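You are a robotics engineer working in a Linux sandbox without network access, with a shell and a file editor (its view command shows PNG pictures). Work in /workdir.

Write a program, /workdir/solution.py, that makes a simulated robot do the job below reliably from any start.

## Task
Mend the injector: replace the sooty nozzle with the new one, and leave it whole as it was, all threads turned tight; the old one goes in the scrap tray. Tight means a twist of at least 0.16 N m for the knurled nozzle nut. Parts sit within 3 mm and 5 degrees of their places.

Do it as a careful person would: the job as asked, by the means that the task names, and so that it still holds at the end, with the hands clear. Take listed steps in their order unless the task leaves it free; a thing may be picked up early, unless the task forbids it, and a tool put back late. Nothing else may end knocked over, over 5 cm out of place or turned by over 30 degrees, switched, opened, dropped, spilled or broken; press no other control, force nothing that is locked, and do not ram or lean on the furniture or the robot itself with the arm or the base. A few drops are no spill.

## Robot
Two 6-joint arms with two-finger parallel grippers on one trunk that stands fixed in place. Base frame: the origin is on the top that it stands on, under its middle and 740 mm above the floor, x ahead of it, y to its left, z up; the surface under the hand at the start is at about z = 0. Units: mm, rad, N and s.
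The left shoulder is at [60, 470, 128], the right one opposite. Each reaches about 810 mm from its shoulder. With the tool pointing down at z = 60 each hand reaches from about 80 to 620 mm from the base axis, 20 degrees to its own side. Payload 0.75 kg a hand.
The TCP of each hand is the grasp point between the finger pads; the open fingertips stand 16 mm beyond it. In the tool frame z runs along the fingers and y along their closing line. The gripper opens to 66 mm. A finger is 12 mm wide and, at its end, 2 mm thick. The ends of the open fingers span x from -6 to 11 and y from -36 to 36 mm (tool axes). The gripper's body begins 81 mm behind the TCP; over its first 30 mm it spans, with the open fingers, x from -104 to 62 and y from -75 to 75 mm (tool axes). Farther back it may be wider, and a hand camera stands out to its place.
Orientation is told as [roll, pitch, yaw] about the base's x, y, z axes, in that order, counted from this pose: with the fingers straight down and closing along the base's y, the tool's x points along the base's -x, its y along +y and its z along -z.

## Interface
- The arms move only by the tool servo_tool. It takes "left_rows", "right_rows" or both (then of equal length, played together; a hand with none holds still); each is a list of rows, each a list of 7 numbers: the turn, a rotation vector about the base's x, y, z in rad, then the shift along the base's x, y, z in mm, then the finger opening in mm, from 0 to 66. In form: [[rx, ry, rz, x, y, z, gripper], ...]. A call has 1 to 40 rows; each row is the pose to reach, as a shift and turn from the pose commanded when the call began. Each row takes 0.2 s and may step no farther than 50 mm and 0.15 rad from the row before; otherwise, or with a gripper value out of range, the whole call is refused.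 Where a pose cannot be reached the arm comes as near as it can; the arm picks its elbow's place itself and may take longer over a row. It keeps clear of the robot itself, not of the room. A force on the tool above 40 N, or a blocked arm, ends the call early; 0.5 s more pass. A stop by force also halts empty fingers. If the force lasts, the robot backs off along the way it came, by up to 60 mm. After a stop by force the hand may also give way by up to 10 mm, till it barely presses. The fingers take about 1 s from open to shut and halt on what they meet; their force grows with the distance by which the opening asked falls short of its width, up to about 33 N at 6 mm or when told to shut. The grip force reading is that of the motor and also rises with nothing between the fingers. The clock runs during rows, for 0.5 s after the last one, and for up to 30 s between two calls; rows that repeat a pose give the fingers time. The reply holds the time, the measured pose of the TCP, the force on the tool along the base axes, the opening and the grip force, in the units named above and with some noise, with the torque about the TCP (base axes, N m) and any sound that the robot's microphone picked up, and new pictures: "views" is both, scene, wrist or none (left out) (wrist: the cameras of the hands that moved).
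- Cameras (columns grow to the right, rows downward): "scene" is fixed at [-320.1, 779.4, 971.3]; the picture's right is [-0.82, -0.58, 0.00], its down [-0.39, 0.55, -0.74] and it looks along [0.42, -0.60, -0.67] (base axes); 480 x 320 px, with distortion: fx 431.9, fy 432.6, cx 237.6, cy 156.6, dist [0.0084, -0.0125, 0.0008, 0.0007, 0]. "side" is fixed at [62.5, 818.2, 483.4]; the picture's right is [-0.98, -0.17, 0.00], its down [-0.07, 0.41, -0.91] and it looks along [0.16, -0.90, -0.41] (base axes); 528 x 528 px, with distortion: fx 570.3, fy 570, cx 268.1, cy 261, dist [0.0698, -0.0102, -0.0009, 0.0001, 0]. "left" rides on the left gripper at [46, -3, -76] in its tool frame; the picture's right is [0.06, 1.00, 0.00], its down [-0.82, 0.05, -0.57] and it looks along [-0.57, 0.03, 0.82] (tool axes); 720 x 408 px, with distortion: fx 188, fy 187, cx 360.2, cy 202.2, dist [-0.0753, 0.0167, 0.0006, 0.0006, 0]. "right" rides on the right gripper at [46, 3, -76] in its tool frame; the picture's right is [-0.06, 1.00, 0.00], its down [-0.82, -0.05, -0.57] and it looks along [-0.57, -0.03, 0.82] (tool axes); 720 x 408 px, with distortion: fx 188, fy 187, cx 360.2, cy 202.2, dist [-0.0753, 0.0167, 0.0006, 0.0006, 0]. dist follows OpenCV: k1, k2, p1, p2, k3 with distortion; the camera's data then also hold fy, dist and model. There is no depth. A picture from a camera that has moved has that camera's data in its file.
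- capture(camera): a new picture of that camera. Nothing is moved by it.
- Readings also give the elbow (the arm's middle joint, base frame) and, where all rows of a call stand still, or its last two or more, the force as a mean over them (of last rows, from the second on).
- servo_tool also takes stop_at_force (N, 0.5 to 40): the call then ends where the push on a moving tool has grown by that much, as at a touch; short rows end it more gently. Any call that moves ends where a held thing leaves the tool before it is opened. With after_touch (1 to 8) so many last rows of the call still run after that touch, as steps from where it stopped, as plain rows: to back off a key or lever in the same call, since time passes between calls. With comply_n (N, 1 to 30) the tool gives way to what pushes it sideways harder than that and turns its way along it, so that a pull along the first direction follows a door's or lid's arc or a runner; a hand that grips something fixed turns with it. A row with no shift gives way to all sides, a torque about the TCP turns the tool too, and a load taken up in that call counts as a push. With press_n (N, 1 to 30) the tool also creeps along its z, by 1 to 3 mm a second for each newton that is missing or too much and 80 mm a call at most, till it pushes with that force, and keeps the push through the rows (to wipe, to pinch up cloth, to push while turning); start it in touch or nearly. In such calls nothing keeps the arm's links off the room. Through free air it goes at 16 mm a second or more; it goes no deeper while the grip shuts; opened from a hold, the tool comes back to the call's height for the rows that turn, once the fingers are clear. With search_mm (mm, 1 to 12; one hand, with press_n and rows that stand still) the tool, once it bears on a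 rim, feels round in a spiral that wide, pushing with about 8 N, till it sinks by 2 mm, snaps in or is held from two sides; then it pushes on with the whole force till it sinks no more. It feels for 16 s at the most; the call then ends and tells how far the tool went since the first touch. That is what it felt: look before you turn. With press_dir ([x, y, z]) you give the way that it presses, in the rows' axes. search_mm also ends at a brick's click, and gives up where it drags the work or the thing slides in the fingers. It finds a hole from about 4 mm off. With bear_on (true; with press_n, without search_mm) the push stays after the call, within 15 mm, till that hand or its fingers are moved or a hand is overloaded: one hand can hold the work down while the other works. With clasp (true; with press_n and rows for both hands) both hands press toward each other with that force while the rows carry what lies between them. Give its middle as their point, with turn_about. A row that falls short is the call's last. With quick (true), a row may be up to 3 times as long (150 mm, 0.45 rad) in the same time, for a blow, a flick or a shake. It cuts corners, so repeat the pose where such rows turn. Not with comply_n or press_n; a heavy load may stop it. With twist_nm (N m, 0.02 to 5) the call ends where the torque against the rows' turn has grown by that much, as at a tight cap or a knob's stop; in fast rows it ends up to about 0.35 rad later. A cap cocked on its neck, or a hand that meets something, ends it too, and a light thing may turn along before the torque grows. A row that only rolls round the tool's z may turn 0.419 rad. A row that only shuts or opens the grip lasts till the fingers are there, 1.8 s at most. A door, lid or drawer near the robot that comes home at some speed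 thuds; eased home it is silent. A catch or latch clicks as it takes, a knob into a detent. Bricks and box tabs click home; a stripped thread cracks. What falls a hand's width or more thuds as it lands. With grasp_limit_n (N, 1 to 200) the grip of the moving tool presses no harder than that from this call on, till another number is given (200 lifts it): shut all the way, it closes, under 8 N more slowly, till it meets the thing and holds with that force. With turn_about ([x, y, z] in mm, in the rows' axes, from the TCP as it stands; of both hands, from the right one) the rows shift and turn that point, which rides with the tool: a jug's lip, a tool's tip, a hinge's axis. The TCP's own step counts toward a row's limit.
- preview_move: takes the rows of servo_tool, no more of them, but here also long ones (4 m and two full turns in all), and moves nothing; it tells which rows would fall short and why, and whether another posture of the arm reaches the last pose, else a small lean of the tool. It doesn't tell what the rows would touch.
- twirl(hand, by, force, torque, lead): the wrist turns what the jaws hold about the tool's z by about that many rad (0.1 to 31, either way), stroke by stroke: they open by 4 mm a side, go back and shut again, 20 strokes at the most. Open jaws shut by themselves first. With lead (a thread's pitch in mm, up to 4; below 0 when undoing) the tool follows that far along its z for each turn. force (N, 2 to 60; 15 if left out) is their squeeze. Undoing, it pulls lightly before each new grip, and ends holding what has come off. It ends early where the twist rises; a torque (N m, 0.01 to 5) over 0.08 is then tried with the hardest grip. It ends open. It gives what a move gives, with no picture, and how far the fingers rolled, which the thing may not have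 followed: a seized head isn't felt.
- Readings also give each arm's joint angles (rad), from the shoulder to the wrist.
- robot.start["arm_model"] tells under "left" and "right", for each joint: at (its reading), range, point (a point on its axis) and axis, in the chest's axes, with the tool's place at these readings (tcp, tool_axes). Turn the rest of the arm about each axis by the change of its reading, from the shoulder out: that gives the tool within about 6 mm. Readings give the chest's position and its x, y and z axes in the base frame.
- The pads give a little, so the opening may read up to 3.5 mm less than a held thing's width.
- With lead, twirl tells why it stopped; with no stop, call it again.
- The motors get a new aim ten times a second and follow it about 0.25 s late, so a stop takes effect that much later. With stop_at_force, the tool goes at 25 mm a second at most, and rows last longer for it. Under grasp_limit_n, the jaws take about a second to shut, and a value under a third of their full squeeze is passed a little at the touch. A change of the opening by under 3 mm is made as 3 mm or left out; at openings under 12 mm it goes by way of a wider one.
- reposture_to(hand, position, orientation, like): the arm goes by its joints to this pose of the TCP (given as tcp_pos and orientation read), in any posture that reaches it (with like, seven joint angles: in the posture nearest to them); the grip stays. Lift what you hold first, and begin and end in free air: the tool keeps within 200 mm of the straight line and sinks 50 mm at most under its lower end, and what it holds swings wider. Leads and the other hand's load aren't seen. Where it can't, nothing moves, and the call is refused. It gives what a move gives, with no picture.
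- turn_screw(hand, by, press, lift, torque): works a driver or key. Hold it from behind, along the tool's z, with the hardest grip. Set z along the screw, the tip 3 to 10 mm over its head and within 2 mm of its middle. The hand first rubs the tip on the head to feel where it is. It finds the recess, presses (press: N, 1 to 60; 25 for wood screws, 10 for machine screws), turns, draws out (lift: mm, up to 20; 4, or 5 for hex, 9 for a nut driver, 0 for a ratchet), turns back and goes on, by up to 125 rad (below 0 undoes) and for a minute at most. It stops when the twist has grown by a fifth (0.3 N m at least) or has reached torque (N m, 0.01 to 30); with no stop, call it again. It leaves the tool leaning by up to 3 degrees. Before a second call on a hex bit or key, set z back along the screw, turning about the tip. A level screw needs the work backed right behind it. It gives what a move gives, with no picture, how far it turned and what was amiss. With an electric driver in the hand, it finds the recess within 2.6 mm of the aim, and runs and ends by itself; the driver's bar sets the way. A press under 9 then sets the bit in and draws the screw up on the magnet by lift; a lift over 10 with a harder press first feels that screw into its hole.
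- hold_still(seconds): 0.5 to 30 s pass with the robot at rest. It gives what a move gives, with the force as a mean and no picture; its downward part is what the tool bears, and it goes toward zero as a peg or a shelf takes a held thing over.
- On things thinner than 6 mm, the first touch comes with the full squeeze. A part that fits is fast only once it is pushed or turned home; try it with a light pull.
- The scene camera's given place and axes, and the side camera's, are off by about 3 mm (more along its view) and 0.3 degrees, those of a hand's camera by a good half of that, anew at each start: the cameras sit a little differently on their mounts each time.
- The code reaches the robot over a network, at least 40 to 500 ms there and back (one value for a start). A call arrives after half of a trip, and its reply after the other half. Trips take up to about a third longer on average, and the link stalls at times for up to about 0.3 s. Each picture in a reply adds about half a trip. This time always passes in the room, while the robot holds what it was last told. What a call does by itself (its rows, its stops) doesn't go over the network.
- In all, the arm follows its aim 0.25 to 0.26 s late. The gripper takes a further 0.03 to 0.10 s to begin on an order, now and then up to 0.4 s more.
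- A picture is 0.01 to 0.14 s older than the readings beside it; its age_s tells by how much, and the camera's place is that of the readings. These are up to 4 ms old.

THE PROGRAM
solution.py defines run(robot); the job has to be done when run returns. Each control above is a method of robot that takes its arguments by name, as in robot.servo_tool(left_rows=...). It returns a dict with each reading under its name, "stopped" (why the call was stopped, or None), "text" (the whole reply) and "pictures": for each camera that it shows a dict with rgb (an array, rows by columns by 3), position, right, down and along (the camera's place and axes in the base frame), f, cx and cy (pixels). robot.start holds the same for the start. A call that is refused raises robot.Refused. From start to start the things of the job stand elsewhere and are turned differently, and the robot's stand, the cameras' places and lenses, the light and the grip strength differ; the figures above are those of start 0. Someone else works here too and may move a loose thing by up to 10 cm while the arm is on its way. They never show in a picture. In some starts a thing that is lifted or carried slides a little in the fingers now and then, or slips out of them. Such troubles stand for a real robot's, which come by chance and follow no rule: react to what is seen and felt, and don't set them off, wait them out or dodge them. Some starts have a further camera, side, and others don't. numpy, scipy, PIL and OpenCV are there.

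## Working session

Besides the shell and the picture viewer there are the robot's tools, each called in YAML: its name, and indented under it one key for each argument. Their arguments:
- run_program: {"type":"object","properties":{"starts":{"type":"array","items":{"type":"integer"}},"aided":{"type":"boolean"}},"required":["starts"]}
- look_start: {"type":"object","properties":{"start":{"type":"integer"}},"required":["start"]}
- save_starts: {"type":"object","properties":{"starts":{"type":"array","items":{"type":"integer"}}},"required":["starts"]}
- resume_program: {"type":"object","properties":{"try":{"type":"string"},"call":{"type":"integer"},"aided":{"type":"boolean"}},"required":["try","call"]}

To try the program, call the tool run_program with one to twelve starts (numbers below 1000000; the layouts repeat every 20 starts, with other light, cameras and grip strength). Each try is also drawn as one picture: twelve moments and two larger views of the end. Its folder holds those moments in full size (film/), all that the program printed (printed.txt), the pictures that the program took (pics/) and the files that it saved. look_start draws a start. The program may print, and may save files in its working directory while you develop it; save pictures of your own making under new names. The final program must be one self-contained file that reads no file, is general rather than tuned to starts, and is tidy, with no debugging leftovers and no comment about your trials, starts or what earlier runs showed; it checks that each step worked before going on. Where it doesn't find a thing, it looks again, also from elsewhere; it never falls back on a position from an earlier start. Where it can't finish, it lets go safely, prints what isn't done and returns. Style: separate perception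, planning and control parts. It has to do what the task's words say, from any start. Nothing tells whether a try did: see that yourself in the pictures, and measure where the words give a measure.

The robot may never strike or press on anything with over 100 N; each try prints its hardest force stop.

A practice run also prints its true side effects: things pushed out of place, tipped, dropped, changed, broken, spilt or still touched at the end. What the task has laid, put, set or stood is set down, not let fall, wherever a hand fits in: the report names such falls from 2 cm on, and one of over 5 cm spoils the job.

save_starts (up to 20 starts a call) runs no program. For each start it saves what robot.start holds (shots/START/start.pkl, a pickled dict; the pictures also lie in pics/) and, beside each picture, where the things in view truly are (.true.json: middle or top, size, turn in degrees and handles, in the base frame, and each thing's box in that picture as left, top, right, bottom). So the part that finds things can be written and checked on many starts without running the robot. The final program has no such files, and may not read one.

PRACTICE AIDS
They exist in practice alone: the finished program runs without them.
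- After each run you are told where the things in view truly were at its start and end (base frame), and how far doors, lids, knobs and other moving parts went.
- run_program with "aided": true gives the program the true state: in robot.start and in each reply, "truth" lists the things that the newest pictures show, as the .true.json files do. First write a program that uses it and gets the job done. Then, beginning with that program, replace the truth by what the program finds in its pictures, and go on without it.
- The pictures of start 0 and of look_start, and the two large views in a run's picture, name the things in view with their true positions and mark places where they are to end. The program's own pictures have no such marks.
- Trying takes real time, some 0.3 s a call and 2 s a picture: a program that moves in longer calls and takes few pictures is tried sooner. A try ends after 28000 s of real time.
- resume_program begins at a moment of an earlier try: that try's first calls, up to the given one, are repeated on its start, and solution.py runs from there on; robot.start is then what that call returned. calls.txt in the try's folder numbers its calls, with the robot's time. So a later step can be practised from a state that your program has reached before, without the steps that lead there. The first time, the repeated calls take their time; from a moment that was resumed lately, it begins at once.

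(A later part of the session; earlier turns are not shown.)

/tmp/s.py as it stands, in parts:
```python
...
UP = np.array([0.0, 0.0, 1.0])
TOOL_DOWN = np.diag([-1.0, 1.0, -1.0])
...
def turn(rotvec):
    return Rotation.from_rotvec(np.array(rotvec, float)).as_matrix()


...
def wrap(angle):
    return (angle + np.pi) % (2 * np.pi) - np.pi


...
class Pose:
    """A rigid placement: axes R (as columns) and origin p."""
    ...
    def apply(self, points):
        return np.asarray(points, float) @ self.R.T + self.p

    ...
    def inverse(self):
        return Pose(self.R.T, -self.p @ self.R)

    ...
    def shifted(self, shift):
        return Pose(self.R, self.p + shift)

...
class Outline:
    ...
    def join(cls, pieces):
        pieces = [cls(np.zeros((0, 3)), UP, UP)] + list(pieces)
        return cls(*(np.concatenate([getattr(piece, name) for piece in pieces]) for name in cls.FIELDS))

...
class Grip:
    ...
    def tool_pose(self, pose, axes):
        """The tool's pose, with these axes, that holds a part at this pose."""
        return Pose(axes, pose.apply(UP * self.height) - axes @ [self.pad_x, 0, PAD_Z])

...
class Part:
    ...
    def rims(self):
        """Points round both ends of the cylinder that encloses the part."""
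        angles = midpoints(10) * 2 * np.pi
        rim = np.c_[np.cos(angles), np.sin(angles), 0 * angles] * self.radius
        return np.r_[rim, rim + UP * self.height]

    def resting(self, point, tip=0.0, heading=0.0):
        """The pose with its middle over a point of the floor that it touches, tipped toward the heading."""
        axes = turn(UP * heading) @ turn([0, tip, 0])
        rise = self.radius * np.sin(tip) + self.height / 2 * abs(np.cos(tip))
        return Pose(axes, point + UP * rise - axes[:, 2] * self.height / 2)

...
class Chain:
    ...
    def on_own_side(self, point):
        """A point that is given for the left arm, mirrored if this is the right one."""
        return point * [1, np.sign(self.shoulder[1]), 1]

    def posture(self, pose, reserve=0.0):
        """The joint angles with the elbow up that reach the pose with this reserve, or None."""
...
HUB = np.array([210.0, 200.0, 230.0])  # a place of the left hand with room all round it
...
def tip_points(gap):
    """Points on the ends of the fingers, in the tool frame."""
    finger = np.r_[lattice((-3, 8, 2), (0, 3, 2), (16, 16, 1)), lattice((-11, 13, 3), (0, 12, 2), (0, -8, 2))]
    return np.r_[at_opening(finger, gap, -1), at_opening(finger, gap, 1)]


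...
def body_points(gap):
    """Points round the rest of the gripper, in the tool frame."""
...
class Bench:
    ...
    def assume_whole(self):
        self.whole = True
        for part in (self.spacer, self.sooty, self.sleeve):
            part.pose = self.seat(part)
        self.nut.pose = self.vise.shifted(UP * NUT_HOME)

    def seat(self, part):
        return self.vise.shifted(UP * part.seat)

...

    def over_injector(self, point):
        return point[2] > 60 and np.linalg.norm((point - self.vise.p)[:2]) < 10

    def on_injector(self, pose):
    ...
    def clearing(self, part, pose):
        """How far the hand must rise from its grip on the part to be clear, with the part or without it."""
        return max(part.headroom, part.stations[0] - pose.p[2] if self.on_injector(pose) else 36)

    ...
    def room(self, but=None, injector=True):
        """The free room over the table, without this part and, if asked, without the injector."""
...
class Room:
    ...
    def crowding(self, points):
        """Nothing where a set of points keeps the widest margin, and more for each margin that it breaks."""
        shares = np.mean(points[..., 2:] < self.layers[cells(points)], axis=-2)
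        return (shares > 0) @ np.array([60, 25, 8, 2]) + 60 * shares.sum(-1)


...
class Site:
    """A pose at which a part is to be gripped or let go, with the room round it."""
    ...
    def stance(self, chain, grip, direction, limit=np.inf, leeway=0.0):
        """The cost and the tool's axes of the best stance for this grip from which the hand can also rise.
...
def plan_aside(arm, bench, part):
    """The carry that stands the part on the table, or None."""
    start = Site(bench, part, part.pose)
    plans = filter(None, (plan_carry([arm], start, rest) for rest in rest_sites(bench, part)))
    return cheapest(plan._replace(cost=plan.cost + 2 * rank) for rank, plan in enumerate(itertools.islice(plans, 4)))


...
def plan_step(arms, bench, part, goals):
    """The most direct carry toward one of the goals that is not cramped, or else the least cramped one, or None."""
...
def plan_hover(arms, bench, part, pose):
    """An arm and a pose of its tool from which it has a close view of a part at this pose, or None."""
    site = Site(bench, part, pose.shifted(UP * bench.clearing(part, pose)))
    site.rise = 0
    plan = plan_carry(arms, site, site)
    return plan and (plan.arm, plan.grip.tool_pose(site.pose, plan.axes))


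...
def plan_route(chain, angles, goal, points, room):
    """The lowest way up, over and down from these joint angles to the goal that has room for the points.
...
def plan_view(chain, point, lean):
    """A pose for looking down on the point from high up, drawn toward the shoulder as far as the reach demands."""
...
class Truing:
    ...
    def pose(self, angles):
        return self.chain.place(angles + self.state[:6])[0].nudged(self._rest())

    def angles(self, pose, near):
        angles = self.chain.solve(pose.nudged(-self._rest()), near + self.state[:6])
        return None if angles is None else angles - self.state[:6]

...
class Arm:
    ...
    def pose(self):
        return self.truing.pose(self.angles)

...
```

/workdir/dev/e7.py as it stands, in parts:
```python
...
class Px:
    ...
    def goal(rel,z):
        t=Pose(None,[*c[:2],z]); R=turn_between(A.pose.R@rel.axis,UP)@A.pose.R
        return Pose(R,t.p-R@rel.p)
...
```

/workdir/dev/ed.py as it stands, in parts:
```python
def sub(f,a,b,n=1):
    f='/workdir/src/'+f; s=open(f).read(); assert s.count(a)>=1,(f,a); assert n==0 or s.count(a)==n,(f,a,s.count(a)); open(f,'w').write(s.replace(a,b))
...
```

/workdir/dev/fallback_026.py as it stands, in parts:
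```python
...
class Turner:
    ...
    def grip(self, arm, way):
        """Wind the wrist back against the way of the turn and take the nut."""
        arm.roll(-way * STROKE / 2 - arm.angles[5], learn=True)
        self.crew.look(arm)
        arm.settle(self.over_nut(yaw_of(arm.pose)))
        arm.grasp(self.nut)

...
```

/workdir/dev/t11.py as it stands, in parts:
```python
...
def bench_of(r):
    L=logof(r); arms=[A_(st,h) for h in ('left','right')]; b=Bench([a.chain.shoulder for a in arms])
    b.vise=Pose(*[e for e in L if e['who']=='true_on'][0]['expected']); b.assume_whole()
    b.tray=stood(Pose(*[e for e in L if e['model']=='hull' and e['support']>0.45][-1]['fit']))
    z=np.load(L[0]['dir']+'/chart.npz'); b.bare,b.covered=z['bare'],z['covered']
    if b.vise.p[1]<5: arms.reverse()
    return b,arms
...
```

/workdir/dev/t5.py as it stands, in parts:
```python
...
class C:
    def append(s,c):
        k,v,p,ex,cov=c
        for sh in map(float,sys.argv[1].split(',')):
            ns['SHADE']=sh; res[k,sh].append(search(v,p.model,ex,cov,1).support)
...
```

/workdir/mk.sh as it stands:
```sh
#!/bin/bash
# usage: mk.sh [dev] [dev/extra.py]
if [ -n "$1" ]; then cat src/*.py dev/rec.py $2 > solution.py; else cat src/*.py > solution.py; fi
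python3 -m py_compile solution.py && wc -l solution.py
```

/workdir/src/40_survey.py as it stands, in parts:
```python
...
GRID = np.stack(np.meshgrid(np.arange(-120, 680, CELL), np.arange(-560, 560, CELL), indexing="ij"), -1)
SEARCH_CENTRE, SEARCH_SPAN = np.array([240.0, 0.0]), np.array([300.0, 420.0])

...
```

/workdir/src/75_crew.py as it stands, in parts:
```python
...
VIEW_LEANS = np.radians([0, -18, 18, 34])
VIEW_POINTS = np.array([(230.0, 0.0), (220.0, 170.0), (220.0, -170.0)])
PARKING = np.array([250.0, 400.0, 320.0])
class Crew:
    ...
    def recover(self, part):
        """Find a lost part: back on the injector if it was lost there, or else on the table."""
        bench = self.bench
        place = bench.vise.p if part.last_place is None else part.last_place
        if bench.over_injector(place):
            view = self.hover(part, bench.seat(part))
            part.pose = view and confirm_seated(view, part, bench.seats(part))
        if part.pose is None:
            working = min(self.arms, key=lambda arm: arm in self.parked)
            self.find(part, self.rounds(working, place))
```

```bash
cd /workdir; grep -n -B7 -A2 "met something" runs/036_start320/trace.txt | cut -c1-220 | head -40; echo; grep -n -B7 -A2 "fell short" runs/036_start318/trace.txt | cut -c1-220 | head -30; grep -n -B5 -A1 "met something" runs/029_start208/trace.txt runs/027_start125/trace.txt -h | cut -c1-220 | head -40; grep -n "stopped\|text" dev/rec.py
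```

```text
369-  744 c407      < travel 1 calls None p [180.1  11.1 211.3] q6 -1.29 miss [-0.8 -1.5  3.8] [ 0.2  0.2 -0. ] F [6.0, 14.8, 2.2] gap 66.1
370-  744 c408      #1637 true_on vise sup 0.91 n 178 d [-0.7 -0.  -0.1] [ 0.   0.2 -0.1] 
371-  748 c409      < travel 1 calls None p [302.9  10.  213.5] q6 -1.15 miss [-0.3 -0.3  1.5] [-0.  -0.1 -0. ] F [9.3, 24.0, 9.0] gap 66.1
372-  748 c410      #1639 true_on vise sup 0.91 n 84 d [ 0.3 -0.1  0.5] [-0.  -0.2  0.2] 
373-  750 c411      < travel 1 calls None p [350.3   9.7 237.2] q6 -1.14 miss [ 2.3 -0.1  2.2] [ 0.  -0.4 -0.1] F [9.7, 23.5, 8.7] gap 66.1
374-  750 c412      #1641 true_on vise sup 0.00 n 0 d [0. 0. 0.] [0. 0. 0.] 
375-  755 c413     STOP stopped in row 19 (right hand): the arm was blocked (upper arm on something outside); the commanded pose is now the measured one
376:  755 c413     !! travel Knock('the right hand met something')
377-  755 c413  > recover nut
378-  755 c413   > find nut 

200-  371 c204     < travel 2 calls None p [339.2 104.1  85.6] q6 -2.08 miss [-0.4 -2.1 -0.1] [-0.3  0.3 -0.4] F [2.2, -0.5, 5.4] gap 66.0
201-  371 c205     #1409 true_on vise sup 0.89 n 121 d [ 0.8  0.1 -0.1] [-0.2 -0.1  0. ] 
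202-  371 c205    #1419 identify sooty nozzle sup 0.85 n 65 d [-0.2  0.  -1.1] [-0.   0.1  0.1] foot [340.3 109.6   7. ] err [ 2.3 -5.5 -1.9] tilt 89.9/90
203-  371 c205    > hover sooty nozzle [-33.5 -48.5   0. ]
204-  381 c207     < travel 2 calls None p [247.2 401.6 324.6] q6 0.37 miss [ 2.8 -1.6 -4.6] [0.7 1.1 0.2] F [7.6, -4.3, 5.4] gap 66.0
205-  389 c208     TEXT right hand out of reach, approached as far as the arm can: row 34 (row 34: the arm would meet the robot's body; short by 18.0 mm and 0.105 rad)
206-  389 c208     AIM LOST scale 13.3
207:  389 c208     !! travel Mishap('the right hand fell short of [-41. -53. 165.]')
208-  389 c208  > recover sooty nozzle
209-  389 c208   > hover sooty nozzle [212.1  47.   94. ]
29-   62 c20      < travel 4 calls None p [ 64.8 118.8  91.1] q6 2.42 miss [-0.3 -0.6 -1.1] [-0.1 -0.1 -0. ] F [-0.9, -1.4, 4.6] gap 65.9
30-   62 c21      #274 true_on whole sup 0.83 n 109 d [ 0.5  2.6 -0.7] [-0.   0.2  0.3] 
31-   62 c21     #300 identify new nozzle sup 0.46 n 65 d [0.1 0.1 0.1] [ 0.  -0.  -0.1] foot [ 84.6 139.   13.8] err [-30.2 187.3 -13.2] tilt 90.0/0
32-   62 c21     > hover new nozzle [322.9 -72.8   0. ]
33-   69 c22      STOP stopped in row 20 (left hand): the force on the tool passed its limit at 46 N (the readings are from after the stop); the commanded pose is now the measured one
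34:   69 c22      !! travel Mishap('the left hand met something')
35-   69 c22   > recover new nozzle
--
451-  764 c517     < travel 3 calls None p [ 507.4 -317.    50.3] q6 -1.58 miss [-0.6 -0.   0.6] [0.2 0.  0.3] F [3.6, 0.1, 4.3] gap 66.0
452-  764 c518     #826 true_on vise sup 0.00 n 0 d [0. 0. 0.] [0. 0. 0.] 
453-  764 c518    #836 identify sleeve sup 0.43 n 59 d [-0.   0.  -0.1] [0.  0.  0.2] foot [ 501.6 -302.1   10.4] err [ 262.6 -196.7 -116.6] tilt 90.0/0
454-  764 c518    > hover sleeve [ -9.9 -84.9   0. ]
455-  775 c520     STOP stopped in row 32 (right hand): the force on the tool passed its limit at 43 N (the readings are from after the stop); the commanded pose is now the measured one
456:  775 c520     !! travel Mishap('the right hand met something')
457-  775 c520  > recover sleeve
19:            if r.get('stopped'): _p('STOP',r['stopped'])
20:            for l in r.get('text','').split('\n'):
```

```bash
cd /workdir; cat src/50_chain.py; for r in 036_start320 036_start318 036_start324 036_start326; do echo $r; grep "> hover" runs/$r/trace.txt | sed 's/  */ /g' | cut -d' ' -f6- | tr '\n' ';'; echo; done
```

```text
# --------------------------------------------------------------------------
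# Planning: kinematics
# --------------------------------------------------------------------------

JOINTS = [0, 1, 3, 4, 5, 6]
REACH = 600.0  # of the wrist from the shoulder, short of a straight elbow
RESERVE = 12.0  # of reach, kept by a plan for what turns out a little otherwise


def tool_axes(yaw=0.0, lean=0.0):
    """The tool's axes with its fingers leant out toward the bearing that the yaw gives."""
    return turn(UP * yaw) @ turn([0, -lean, 0]) @ TOOL_DOWN


def yaw_of(pose):
    return float(np.arctan2(-pose.R[0, 1], pose.R[1, 1]))


class Chain:
    """The joints of one arm, from the robot's own description. Waist and roll count anticlockwise from above."""

    def __init__(self, start, hand):
        model, chest = start["arm_model"][hand], np.array(start["chest position"], float)
        home, ranges, points, axes = (np.array(model[key], float)[JOINTS] for key in ("at", "range", "point", "axis"))
        self.signs = np.ones(6)
        self.signs[[0, 5]] = np.sign(axes[[0, 5], 2])
        self.home, self.ranges = home * self.signs, np.sort(ranges * self.signs[:, None])
        self.ranges[3], self.ranges[4, 0] = (-1.58, 1.58), 0.17  # the wrist is not to flip over
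        self.points, self.axes = points + chest, unit(axes) * self.signs[:, None]
        self.tool = Pose(Rotation.from_matrix(np.transpose(model["tool_axes"])).as_matrix(), model["tcp"] + chest)
        self.shoulder, self.wrist = self.points[1], self.tool.local(self.points[4])

    def bearing(self, point):
        return float(np.arctan2(point[1] - self.shoulder[1], point[0] - self.shoulder[0]))

    def on_own_side(self, point):
        """A point that is given for the left arm, mirrored if this is the right one."""
        return point * [1, np.sign(self.shoulder[1]), 1]

    def posture(self, pose, reserve=0.0):
        """The joint angles with the elbow up that reach the pose with this reserve, or None."""
        wrist = pose.apply(self.wrist)
        if not 160 + reserve < np.linalg.norm(wrist - self.shoulder) < REACH - reserve:
            return None
        waist = self.bearing(wrist)
        angles = self.solve(pose, np.array([waist, 0.3, 1.2, 0, 1.6, wrap(yaw_of(pose) - waist)]))
        if angles is None:
            return None
        angles[5] = wrap(angles[5])
        to_spare = np.minimum(angles - self.ranges[:, 0], self.ranges[:, 1] - angles)
        return angles if to_spare.min() > 0.03 + reserve / 240 else None

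    def place(self, angles):
        """The tool's pose at these joint angles, and its motion for each joint's turn."""
        turns = Rotation.from_rotvec(self.axes * (angles - self.home)[:, None]).as_matrix()
        link, axes, points = Pose(), [], []
        for R, axis, point in zip(turns, self.axes, self.points):
            axes.append(link.R @ axis)
            points.append(link.apply(point))
            link = link @ Pose(R, point - R @ point)
        tool = link @ self.tool
        return tool, np.r_[np.transpose(axes), np.cross(axes, tool.p - np.array(points)).T]

    def solve(self, pose, angles):
        """The joint angles near the given ones that reach the pose, or None."""
        for _ in range(40):
            tool, jacobian = self.place(angles)
            miss = tool.motion_to(pose)
            if np.abs(miss * LEVER).max() < 0.005:
                return angles
            step = np.linalg.lstsq(jacobian * LEVER[:, None], miss * LEVER, rcond=1e-4)[0]
            angles = angles + step * min(1, 0.3 / np.abs(step).max())
        return None
036_start320
new nozzle [324.4 -32.8 0. ];nut [321.2 55.2 0. ];sooty nozzle [267.6 51.3 94. ];spacer [267.6 51.3 84. ];new nozzle [335.8 13.3 0. ];spacer [267.7 51.7 84.4];nut [203. 320.5 0. ];nut [250.5 225.5 0. ];nut [493. 63.9 0. ];nut [ 188.7 -376.9 0. ];nut [183.2 197. 4. ];nut [240.6 34.8 9.9];nut [ 238.5 -337.3 0. ];nut [157.6 143.2 0. ];nut [ 445.7 -225.6 0. ];nut [ 145.4 -353.4 0. ];nut [215.9 202.1 4. ];nut [205.5 260.8 4. ];nut [247.2 96.2 9.9];nut [ 402.2 -356.1 0. ];nut [173.5 221.7 4. ];nut [177.8 155.2 0. ];
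036_start318
new nozzle [ 95. -173.9 0. ];nut [298.4 86.6 0. ];sooty nozzle [212.1 47. 94. ];sooty nozzle [212.1 47. 94. ];sooty nozzle [130.6 133.5 0. ];sooty nozzle [319.4 93.1 0. ];sooty nozzle [330.8 103.1 0. ];sooty nozzle [113.6 152.6 0. ];sooty nozzle [317.1 114.1 0. ];sooty nozzle [354.7 112.3 0. ];sooty nozzle [342.5 102. 0. ];sooty nozzle [-33.5 -48.5 0. ];sooty nozzle [212.1 47. 94. ];sooty nozzle [132.8 136.4 0. ];sooty nozzle [346. 108.3 0. ];sooty nozzle [330.8 102.9 0. ];sooty nozzle [107.5 152.7 0. ];sooty nozzle [316.7 114. 0. ];sooty nozzle [354.9 112.1 0. ];sooty nozzle [319.7 92.1 0. ];sooty nozzle [342.9 102.1 0. ];sooty nozzle [ 421.7 -356.8 0. ];sooty nozzle [222.1 -19.1 0. ];
036_start324
new nozzle [ 139.1 -189. 0. ];sleeve [ 192.6 -122.4 0. ];nut [227.6 -47.9 73. ];spacer [227.6 -47.9 84. ];nut [227.6 -47.9 79. ];nut [127. 51.8 0. ];nut [198.5 84.5 0. ];nut [330.3 17.8 0. ];nut [ 64.1 219.8 0. ];nut [193.6 108.6 0. ];nut [ 106.5 -375.3 0. ];nut [28.1 41.6 0. ];nut [192.2 76.3 0. ];nut [ 363.3 -187.2 0. ];nut [ 224.5 -126.9 0. ];
036_start326
new nozzle [ 337.9 -106.1 0. ];nut [420.7 70.1 0. ];nut [ 41.8 234.5 0. ];nut [166.5 163.8 0. ];nut [ 32.5 260.1 0. ];nut [ 535.7 -304.2 0. ];nut [110.7 114.8 0. ];nut [ 184.1 -258.4 0. ];nut [ 553.6 -322.1 0. ];nut [ 96.2 136.8 0. ];nut [430.9 13.9 0. ];nut [ 535.6 -304.6 0. ];nut [196.4 -43.3 9.9];
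```

```bash
cd /workdir; sed -n 362,385p runs/036_start320/trace.txt | cut -c1-200; sed -n 408,416p runs/036_start320/calls.txt; ls runs/036_start320/film; ls runs/036_start320/pics | sed -n '100,130p' | tr '\n' ' '; python3 - <<'E'
import cv2,numpy as np
d='/workdir/runs/036_start320/'
import glob
fs=sorted(glob.glob(d+'pics/*scene.png'))+sorted(glob.glob(d+'pics/*side.png'))
print(fs)
ims=[cv2.resize(cv2.imread(f),(720,480)) for f in (fs[0],fs[-1])]
cv2.imwrite('/workdir/v/a.png',np.hstack(ims))
E
```

```text
  719 c401     #1362 true_on vise sup 0.00 n 0 d [0. 0. 0.] [0. 0. 0.] 
  719 c402    #1363 room_view vise sup 0.36 n 156 d [ 5.1 -0.2  1.6] [-0.   0.   0.2] 
  719 c403    > hover nut [ 188.7 -376.9    0. ]
  737 c404     < travel 1 calls None p [246.2 401.3 327.3] q6 0.35 miss [ 3.8 -1.3 -7.3] [ 0.3  1.2 -0. ] F [7.1, -4.5, 7.1] gap 65.5
  737 c404     > overview right 
  742 c405      < travel 1 calls None p [242.3  10.8 194.7] q6 -1.21 miss [-1.4 -1.2 10.6] [ 1.3 -0.2  0.1] F [-6.8, -19.2, -6.5] gap 66.1
  742 c406      #1635 true_on vise sup 0.94 n 153 d [5.8 0.3 0.6] [ 0.2  0.6 -0.6] 
  744 c407      < travel 1 calls None p [180.1  11.1 211.3] q6 -1.29 miss [-0.8 -1.5  3.8] [ 0.2  0.2 -0. ] F [6.0, 14.8, 2.2] gap 66.1
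  744 c408      #1637 true_on vise sup 0.91 n 178 d [-0.7 -0.  -0.1] [ 0.   0.2 -0.1] 
  748 c409      < travel 1 calls None p [302.9  10.  213.5] q6 -1.15 miss [-0.3 -0.3  1.5] [-0.  -0.1 -0. ] F [9.3, 24.0, 9.0] gap 66.1
  748 c410      #1639 true_on vise sup 0.91 n 84 d [ 0.3 -0.1  0.5] [-0.  -0.2  0.2] 
  750 c411      < travel 1 calls None p [350.3   9.7 237.2] q6 -1.14 miss [ 2.3 -0.1  2.2] [ 0.  -0.4 -0.1] F [9.7, 23.5, 8.7] gap 66.1
  750 c412      #1641 true_on vise sup 0.00 n 0 d [0. 0. 0.] [0. 0. 0.] 
  755 c413     STOP stopped in row 19 (right hand): the arm was blocked (upper arm on something outside); the commanded pose is now the measured one
  755 c413     !! travel Knock('the right hand met something')
  755 c413  > recover nut
  755 c413   > find nut 
  755 c413    > overview right 
  760 c414     < travel 1 calls None p [272.8   3.9 209.4] q6 -1.14 miss [-2.8 -1.8 -4.1] [-0.1  0.5  0. ] F [-6.4, -16.1, -5.3] gap 66.1
  760 c415     #1643 true_on vise sup 0.91 n 153 d [-0.2 -0.6  0. ] [-0.1  0.1 -0. ] 
  763 c416     < travel 1 calls None p [207.6   2.6 210.6] q6 -1.24 miss [ 0.6 -0.5  4.5] [ 0.6 -0.1 -0.3] F [10.3, 23.8, 6.2] gap 66.1
  763 c417     #1645 true_on vise sup 0.92 n 139 d [-0.8 -0.1 -0.1] [-0.   0.2 -0.1] 
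  766 c418     < travel 1 calls None p [331.7   1.9 218.7] q6 -1.08 miss [-0.1  0.1 -3.7] [-0.1 -0.2 -0.3] F [-1.1, -3.1, -6.6] gap 66.1
  766 c419     #1647 true_on vise sup 0.97 n 50 d [ 0.7 -0.4  0.2] [-0.  -0.2  0.1] 
408 744.8 s capture
409 747.6 s servo_tool
410 747.9 s capture
411 750.1 s servo_tool
412 750.4 s capture
413 755.3 s servo_tool
414 760.0 s servo_tool
415 760.4 s capture
416 762.8 s servo_tool
00_0s.png
01_45s.png
02_96s.png
03_141s.png
04_201s.png
05_313s.png
06_412s.png
07_629s.png
08_710s.png
09_769s.png
10_897s.png
11_992s.png
244_left.png 250_left.json 250_left.png 253_left.json 253_left.png 258_left.json 258_left.png 260_left.json 260_left.png 263_left.json 263_left.png 265_left.json 265_left.png 266_scene.json 266_scene.png 267_side.json 267_side.png 269_left.json 269_left.png 274_left.json 274_left.png 277_left.json 277_left.png 279_left.json 279_left.png 295_left.json 295_left.png 298_left.json 298_left.png 304_left.json 304_left.png ['/workdir/runs/036_start320/pics/000_scene.png', '/workdir/runs/036_start320/pics/015_scene.png', '/workdir/runs/036_start320/pics/181_scene.png', '/workdir/runs/036_start320/pics/266_scene.png', '/workdir/runs/036_start320/pics/427_scene.png', '/workdir/runs/036_start320/pics/449_scene.png', '/workdir/runs/036_start320/pics/470_scene.png', '/workdir/runs/036_start320/pics/494_scene.png', '/workdir/runs/036_start320/pics/517_scene.png', '/workdir/runs/036_start320/pics/540_scene.png', '/workdir/runs/036_start320/pics/000_side.png', '/workdir/runs/036_start320/pics/016_side.png', '/workdir/runs/036_start320/pics/182_side.png', '/workdir/runs/036_start320/pics/267_side.png', '/workdir/runs/036_start320/pics/428_side.png', '/workdir/runs/036_start320/pics/450_side.png', '/workdir/runs/036_start320/pics/471_side.png',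 '/workdir/runs/036_start320/pics/495_side.png', '/workdir/runs/036_start320/pics/518_side.png', '/workdir/runs/036_start320/pics/541_side.png']
```

View /workdir/v/a.png

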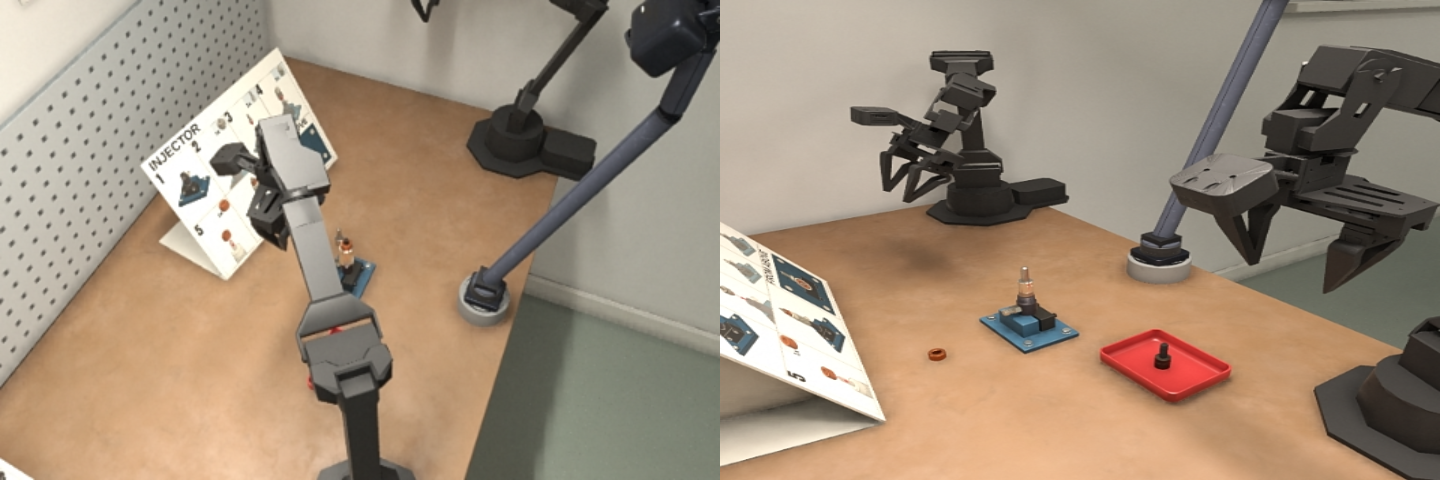

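```bash
cd /workdir/dev; cat > t28.py <<'E'
from t11 import *
b,arms=bench_of('036_start320'); R=[a for a in arms if a.hand=='right'][0]; c=R.chain
print(c.points, c.home, c.ranges)
def elbow(c,a):
    link=Pose()
    for k in range(2):
        Rm=Rotation.from_rotvec(c.axes[k]*(a[k]-c.home[k])).as_matrix(); link=link@Pose(Rm,c.points[k]-Rm@c.points[k])
    return link.apply(c.points[2])
def rep(n,pose):
    a=c.posture(pose); print(n,pose.p,None if a is None else (a,elbow(c,a)))
rep('park',Pose(TOOL_DOWN,c.on_own_side(PARKING))); rep('hub',Pose(TOOL_DOWN,c.on_own_side(HUB)))
for p in VIEW_POINTS:
    for l in VIEW_LEANS: rep('view',plan_view(c,p,l))
b.nut.pose=None
for p in ([188.7,-376.9,0],[145.4,-353.4,0],[238.5,-337.3,0],[106.5,-375.3,0],[184,-258,0],[120,-250,0]):
    pl=plan_hover([R],b,b.nut,b.nut.resting(np.array(p,float)))
    if pl is None: print(p,None); continue
    rep('hover',pl[1])
    start=plan_view(c,b.vise.p,VIEW_LEANS[-1]); pts=np.concatenate([tip_points(66),body_points(66)])
    for s in plan_route(c,c.posture(start),pl[1],pts,b.room()): rep('   route',s)
E
python3 t28.py
```

```text
[[  59.9 -470.    80. ]
 [  59.9 -470.   128. ]
 [ 152.9 -301.7  365.8]
 [ 239.8 -144.3  453.5]
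 [ 283.3  -65.6  497.4]
 [ 282.6  -66.9  392.6]] [ 1.07  0.48  0.63  0.    2.04 -1.06] [[-3.05  3.05]
 [-1.82  1.22]
 [ 0.03  3.11]
 [-1.58  1.58]
 [ 0.17  2.2 ]
 [-3.05  3.05]]
park [ 250. -400.  320.] (array([ 0.35, -0.46,  1.71,  0.  ,  1.9 , -0.35]), array([ -16.37, -498.08,  422.82]))
hub [ 210. -200.  230.] (array([ 1.06, -0.17,  1.75,  0.  ,  1.56, -1.06]), array([  64.25, -462.21,  433.68]))
view [219.9   -0.04 205.18] (array([ 1.24,  0.52,  0.9 ,  0.  ,  1.72, -1.24]), array([ 124.37, -280.8 ,  359.45]))
view [158.15  -0.04 214.99] (array([ 1.24,  0.52,  0.9 ,  0.31,  1.82, -1.3 ]), array([ 124.36, -280.8 ,  359.46]))
view [281.65  -0.04 214.93] (array([ 1.24,  0.52,  0.9 , -0.3 ,  1.62, -1.21]), array([ 124.37, -280.8 ,  359.45]))
view [331.65  -0.04 239.29] (array([ 1.24,  0.52,  0.9 , -0.56,  1.52, -1.21]), array([ 124.38, -280.8 ,  359.45]))
view [174.68  29.16 205.18] (array([ 1.34,  0.6 ,  0.76,  0.  ,  1.78, -1.34]), array([ 109.01, -256.67,  341.54]))
view [112.93  29.16 214.99] (array([ 1.34,  0.6 ,  0.76,  0.32,  1.84, -1.42]), array([ 109.01, -256.67,  341.54]))
view [236.43  29.16 214.93] (array([ 1.34,  0.6 ,  0.76, -0.31,  1.7 , -1.29]), array([ 109.02, -256.67,  341.54]))
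view [286.43  29.16 239.29] (array([ 1.34,  0.6 ,  0.76, -0.58,  1.62, -1.26]), array([ 109.02, -256.67,  341.54]))
view [ 209.9  -170.04  205.18] (array([ 1.11, -0.08,  1.74,  0.  ,  1.48, -1.11]), array([  76.26, -437.34,  431.63]))
view [ 148.15 -170.04  214.99] (array([ 1.11, -0.08,  1.74,  0.28,  1.62, -1.1 ]), array([  76.26, -437.34,  431.63]))
view [ 271.65 -170.04  214.93] (array([ 1.11, -0.08,  1.74, -0.29,  1.35, -1.15]), array([  76.26, -437.34,  431.63]))
view [ 321.65 -170.04  239.29] (array([ 1.11, -0.08,  1.74, -0.56,  1.24, -1.22]), array([  76.26, -437.35,  431.63]))
hover [ 188.7 -376.9   80. ] (array([ 0.63, -0.56,  2.59,  0.  ,  1.11, -0.1 ]), array([ -28.93, -534.21,  413.5 ]))
   route [352.63   9.57 239.29] (array([ 1.21,  0.6 ,  0.75, -0.55,  1.55, -1.15]), array([ 137.44, -264.71,  340.99]))
   route [ 188.7 -376.9  104. ] (array([ 0.63, -0.61,  2.53,  0.  ,  1.22, -0.1 ]), array([ -39.17, -541.61,  408.32]))
hover [ 147.6  -350.78   79.4 ] (array([ 0.92, -0.31,  2.46,  0.02,  1.34, -0.04]), array([  38.95, -497.33,  431.87]))
   route [352.63   9.57 239.29] (array([ 1.21,  0.6 ,  0.75, -0.55,  1.55, -1.15]), array([ 137.44, -264.71,  340.99]))
   route [ 147.6  -350.78   79.4 ] (array([ 0.92, -0.31,  2.46,  0.02,  1.34, -0.04]), array([  38.95, -497.33,  431.87]))
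hover [ 238.5 -337.3   80. ] (array([ 0.64, -0.31,  2.42,  0.  ,  1.04,  0.06]), array([  30.86, -491.6 ,  431.67]))
   route [352.63   9.57 239.29] (array([ 1.21,  0.6 ,  0.75, -0.55,  1.55, -1.15]), array([ 137.44, -264.71,  340.99]))
   route [ 238.5 -337.3   80. ] (array([ 0.64, -0.31,  2.42,  0.  ,  1.04,  0.06]), array([  30.86, -491.6 ,  431.67]))
hover [ 108.7  -369.26   77.66] (array([ 1.17, -0.13,  2.45, -0.03,  1.53,  0.04]), array([  67.17, -452.66,  433.24]))
   route [352.63   9.57 239.29] (array([ 1.21,  0.6 ,  0.75, -0.55,  1.55, -1.15]), array([ 137.44, -264.71,  340.99]))
   route [ 108.7  -369.26  161.66] (array([ 1.17, -0.31,  2.29, -0.03,  1.87,  0.05]), array([  45.95, -503.35,  431.67]))
hover [ 184. -258.   80.] (array([ 1.04, -0.23,  2.34,  0.  ,  1.03,  0.01]), array([  53.89, -480.28,  433.58]))
   route [352.63   9.57 239.29] (array([ 1.21,  0.6 ,  0.75, -0.55,  1.55, -1.15]), array([ 137.44, -264.71,  340.99]))
   route [ 184. -258.   80.] (array([ 1.04, -0.23,  2.34,  0.  ,  1.03,  0.01]), array([  53.89, -480.28,  433.58]))
hover [ 120. -250.   80.] (array([ 1.3 , -0.29,  2.4 ,  0.  ,  1.04, -0.08]), array([  51.94, -499.19,  432.31]))
   route [352.63   9.57 239.29] (array([ 1.21,  0.6 ,  0.75, -0.55,  1.55, -1.15]), array([ 137.44, -264.71,  340.99]))
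   route [ 120. -250.   80.] (array([ 1.3 , -0.29,  2.4 ,  0.  ,  1.04, -0.08]), array([  51.94, -499.19,  432.31]))
```

```bash
cd /workdir; python3 - <<'E'
import sys; sys.path.insert(0,'/workdir/dev')
from ed import *
sub('50_chain.py','''RESERVE = 12.0  # of reach, kept by a plan for what turns out a little otherwise
''','''ELBOW_ROOM = 50.0  # sideways beyond the shoulder, where a wall may stand
RESERVE = 12.0  # of both, kept by a plan for what turns out a little otherwise
''')
sub('50_chain.py','''        if angles is None:
            return None
        angles[5] = wrap(angles[5])
''','''        if angles is None or abs(self.elbow(angles)[1]) > abs(self.shoulder[1]) + ELBOW_ROOM - reserve:
            return None
        angles[5] = wrap(angles[5])
''')
sub('50_chain.py','''    def place(self, angles):
''','''    def elbow(self, angles):
        waist, lift = turn(self.axes[:2] * (angles - self.home)[:2, None])
        return self.shoulder + waist @ lift @ (self.points[2] - self.shoulder)

    def place(self, angles):
''')
sub('40_survey.py','np.array([240.0, 0.0]), np.array([300.0, 420.0])','np.array([275.0, 0.0]), np.array([265.0, 420.0])')
sub('60_plan.py','''    def over_injector(self, point):
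        return point[2] > 60 and np.linalg.norm((point - self.vise.p)[:2]) < 10
''','''    def over_injector(self, point, within=10):
        return point[2] > 60 and np.linalg.norm((point - self.vise.p)[:2]) < within
''')
sub('75_crew.py','if bench.over_injector(place):','if bench.over_injector(place, 50):')
sub('75_crew.py','back on the injector if it was lost there','back on the injector if it was lost near there')
E
cat src/*.py > /tmp/s.py; python3 dev/undef.py /tmp/s.py; cd dev; python3 t28.py | cut -c1-150 | grep -v "^view"; time python3 t11.py 1 036_start320 036_start325 036_start318 035_start314
```

```text
undefined {}
unused ['run']
long []
[[  59.9 -470.    80. ]
 [  59.9 -470.   128. ]
 [ 152.9 -301.7  365.8]
 [ 239.8 -144.3  453.5]
 [ 283.3  -65.6  497.4]
 [ 282.6  -66.9  392.6]] [ 1.07  0.48  0.63  0.    2.04 -1.06] [[-3.05  3.05]
 [-1.82  1.22]
 [ 0.03  3.11]
 [-1.58  1.58]
 [ 0.17  2.2 ]
 [-3.05  3.05]]
park [ 250. -400.  320.] (array([ 0.35, -0.46,  1.71,  0.  ,  1.9 , -0.35]), array([ -16.37, -498.08,  422.82]))
hub [ 210. -200.  230.] (array([ 1.06, -0.17,  1.75,  0.  ,  1.56, -1.06]), array([  64.25, -462.21,  433.68]))
hover [ 190.2  -376.03   79.85] (array([ 0.61, -0.41,  2.5 ,  0.02,  1.22, -0.08]), array([   7.03, -506.71,  426.97]))
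   route [352.63   9.57 239.29] (array([ 1.21,  0.6 ,  0.75, -0.55,  1.55, -1.15]), array([ 137.44, -264.71,  340.99]))
   route [ 190.2  -376.03   79.85] (array([ 0.61, -0.41,  2.5 ,  0.02,  1.22, -0.08]), array([   7.03, -506.71,  426.97]))
hover [ 147.6  -350.78   79.4 ] (array([ 0.92, -0.31,  2.46,  0.02,  1.34, -0.04]), array([  38.95, -497.33,  431.87]))
   route [352.63   9.57 239.29] (array([ 1.21,  0.6 ,  0.75, -0.55,  1.55, -1.15]), array([ 137.44, -264.71,  340.99]))
   route [ 147.6  -350.78   79.4 ] (array([ 0.92, -0.31,  2.46,  0.02,  1.34, -0.04]), array([  38.95, -497.33,  431.87]))
hover [ 238.5 -337.3   80. ] (array([ 0.64, -0.31,  2.42,  0.  ,  1.04,  0.06]), array([  30.86, -491.6 ,  431.67]))
   route [352.63   9.57 239.29] (array([ 1.21,  0.6 ,  0.75, -0.55,  1.55, -1.15]), array([ 137.44, -264.71,  340.99]))
   route [ 238.5 -337.3   80. ] (array([ 0.64, -0.31,  2.42,  0.  ,  1.04,  0.06]), array([  30.86, -491.6 ,  431.67]))
hover [ 108.7  -369.26   77.66] (array([ 1.17, -0.13,  2.45, -0.03,  1.53,  0.04]), array([  67.17, -452.66,  433.24]))
   route [352.63   9.57 239.29] (array([ 1.21,  0.6 ,  0.75, -0.55,  1.55, -1.15]), array([ 137.44, -264.71,  340.99]))
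   route [ 108.7  -369.26  161.66] (array([ 1.17, -0.31,  2.29, -0.03,  1.87,  0.05]), array([  45.95, -503.35,  431.67]))
hover [ 184. -258.   80.] (array([ 1.04, -0.23,  2.34,  0.  ,  1.03,  0.01]), array([  53.89, -480.28,  433.58]))
   route [352.63   9.57 239.29] (array([ 1.21,  0.6 ,  0.75, -0.55,  1.55, -1.15]), array([ 137.44, -264.71,  340.99]))
   route [ 184. -258.   80.] (array([ 1.04, -0.23,  2.34,  0.  ,  1.03,  0.01]), array([  53.89, -480.28,  433.58]))
hover [ 120. -250.   80.] (array([ 1.3 , -0.29,  2.4 ,  0.  ,  1.04, -0.08]), array([  51.94, -499.19,  432.31]))
   route [352.63   9.57 239.29] (array([ 1.21,  0.6 ,  0.75, -0.55,  1.55, -1.15]), array([ 137.44, -264.71,  340.99]))
   route [ 120. -250.   80.] (array([ 1.3 , -0.29,  2.4 ,  0.  ,  1.04, -0.08]), array([  51.94, -499.19,  432.31]))
start320 | nut*[268 171] 227EL 5s | new[425 132] 96L 4s | sle[374 -18] 113 1s | soo[338 -15] 52L 1s | nut[ 303 -118] 86 2s | new*[330 100] 113 1s | sle*[220 154] 691L 18s | soo[263 -86] 35L 1s
start325 | nut[ 304 -184] 114 1s | new*[  41 -197] 133EL 4s | sle*[139  27] 710L 17s | soo*[ 229 -224] 189EL 5s | nut*[299 -73] 218n 1s | new[281   6] 97 1s | sle[ 396 -387] 87 1s | soo[  21 -189] 62L 1s
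start318 | nut*[254 -29] 288EL 6s | new*[156 174] 687nL 17s | sle[108   8] 144L 5s | soo[260 352] 17L 1s | nut*[236 -63] 251EL 6s | new*[313  14] 792EL 14s | sle*[153  -1] 706L 22s | soo[ 67 -68] 110EL 1s
start314 | nut[254 243] 127 2s | new*[55 33] NONE 17s | sle*[ 63 248] 735EL 22s | soo[247  18] 73nL 1s | nut[ 129 -161] 88 2s | new*[107  94] 705nL 19s | sle*[28 57] NONE 18s | soo*[139 -23] 610nL 20s
10 of 32
real	4m1.332s
user	4m0.785s
sys	0m0.284s
```

```bash
cd /workdir/dev; cat > t29.py <<'E'
from t11 import *
import itertools
for r in sys.argv[1:]:
    b,arms=bench_of(r); keep=None
    for x,y in itertools.product((40,110,180,260),(-340,-270,-200)):
        b.assume_whole(); b.new.pose=b.new.resting(np.array([x,y,0.]))
        if np.hypot(x-60,y+470)<135: continue
        b.sleeve.pose=plan_aside(arms[0],b,b.sleeve).goal; b.nut.pose=plan_aside(arms[0],b,b.nut).goal; b.sooty.pose=b.sooty.resting(b.tray.p)
        q=b.new; p=plan_step(arms,b,q,[b.seat(q)]); h=plan_hover(arms,b,q,q.pose)
        if p is None: print(r,x,y,None,h is not None); continue
        c=p.arm.chain; tool=p.grip.tool_pose(q.pose,p.axes); hold=tool.inverse()@q.pose
        start=tool.shifted(UP*b.clearing(q,q.pose)); site=Site(b,q,p.goal); ax=site.stance(c,p.grip,hold.axis)[1]
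        end=p.grip.tool_pose(p.goal.shifted(UP*34),ax); out=[]
        for a,g,room,load in ((start,end,b.room(but=q),[hold.apply(q.rims())]),(plan_view(c,b.vise.p,0.5),start,b.room(),[])):
            pts=np.concatenate([tip_points(33),body_points(33),*load])
            route=plan_route(c,c.posture(a),g,pts,room); A=[c.posture(s) for s in route]
            way=np.linspace(A[:-1],A[1:],30).reshape(-1,6)
            cr=room.crowding(np.array([c.place(w)[0].apply(pts) for w in way]))
            out.append('n%d z%.0f-%.0f crowd %.0f elbow %.0f'%(len(route),route[0].p[2],route[-1].p[2],cr.max(),max(abs(c.elbow(w)[1]) for w in way)))
        print(r[-3:],x,y,p.arm.hand,'%.0f'%p.cost,p.goal.p.round(),'|',' | '.join(out),flush=True)
E
time python3 t29.py 036_start320 036_start325
```

```text
320 40 -270 right 25 [268.  51.  94.] | n4 z86-172 crowd 0 elbow 490 | n4 z230-97 crowd 0 elbow 497
320 40 -200 right 21 [268.  51.  94.] | n4 z86-172 crowd 0 elbow 493 | n4 z230-98 crowd 0 elbow 500
320 110 -340 right 76 [268.  51.  94.] | n2 z84-170 crowd 6 elbow 467 | n2 z230-84 crowd 4 elbow 467
320 110 -270 right 25 [268.  51.  94.] | n2 z86-172 crowd 2 elbow 484 | n2 z230-97 crowd 0 elbow 491
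320 110 -200 right 21 [268.  51.  94.] | n2 z86-172 crowd 0 elbow 489 | n2 z230-98 crowd 0 elbow 496
320 180 -340 right 28 [268.  51.  94.] | n2 z86-172 crowd 0 elbow 504 | n2 z230-90 crowd 0 elbow 505
320 180 -270 right 23 [268.  51.  94.] | n2 z86-172 crowd 0 elbow 499 | n2 z230-98 crowd 0 elbow 505
320 180 -200 right 21 [268.  51.  94.] | n2 z86-172 crowd 0 elbow 468 | n2 z230-98 crowd 0 elbow 474
320 260 -340 right 21 [268.  51.  94.] | n2 z86-172 crowd 0 elbow 502 | n2 z230-98 crowd 0 elbow 506
320 260 -270 right 21 [268.  51.  94.] | n2 z86-172 crowd 0 elbow 478 | n2 z230-98 crowd 0 elbow 483
320 260 -200 right 21 [268.  51.  94.] | n2 z98-172 crowd 0 elbow 442 | n2 z230-98 crowd 0 elbow 442
325 40 -270 right 606 [ 235. -100.   94.] | n2 z102-172 crowd 39 elbow 504 | n2 z230-98 crowd 3 elbow 502
325 40 -200 right 17 [ 235. -100.   94.] | n2 z110-172 crowd 0 elbow 470 | n2 z230-98 crowd 0 elbow 465
325 110 -340 right 75 [ 235. -100.   94.] | n2 z84-170 crowd 6 elbow 467 | n2 z230-84 crowd 4 elbow 467
325 110 -270 right 10 [ 235. -100.   94.] | n2 z97-172 crowd 0 elbow 494 | n2 z230-97 crowd 0 elbow 494
325 110 -200 right 0 [ 235. -100.   94.] | n2 z86-172 crowd 3 elbow 455 | n2 z230-98 crowd 0 elbow 461
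325 180 -340 right 12 [ 235. -100.   94.] | n2 z86-172 crowd 0 elbow 504 | n2 z230-90 crowd 0 elbow 505
325 180 -270 right 0 [ 235. -100.   94.] | n2 z110-172 crowd 0 elbow 503 | n2 z230-98 crowd 0 elbow 498
325 180 -200 right 0 [ 235. -100.   94.] | n2 z146-172 crowd 0 elbow 460 | n2 z230-98 crowd 0 elbow 443
325 260 -340 right 0 [ 235. -100.   94.] | n2 z98-172 crowd 0 elbow 485 | n2 z230-98 crowd 0 elbow 485
325 260 -270 right 0 [ 235. -100.   94.] | n2 z122-172 crowd 0 elbow 465 | n2 z230-98 crowd 0 elbow 458
325 260 -200 right 1 [ 235. -100.   94.] | n2 z146-172 crowd 0 elbow 430 | n2 z230-98 crowd 0 elbow 416
real	0m42.566s
user	0m42.637s
sys	0m0.100s
```

```bash
cd /workdir; ./mk.sh; cp solution.py dev/cand_037.py; cp -r src dev/bak/src_037
```

```text
2242 solution.py
```

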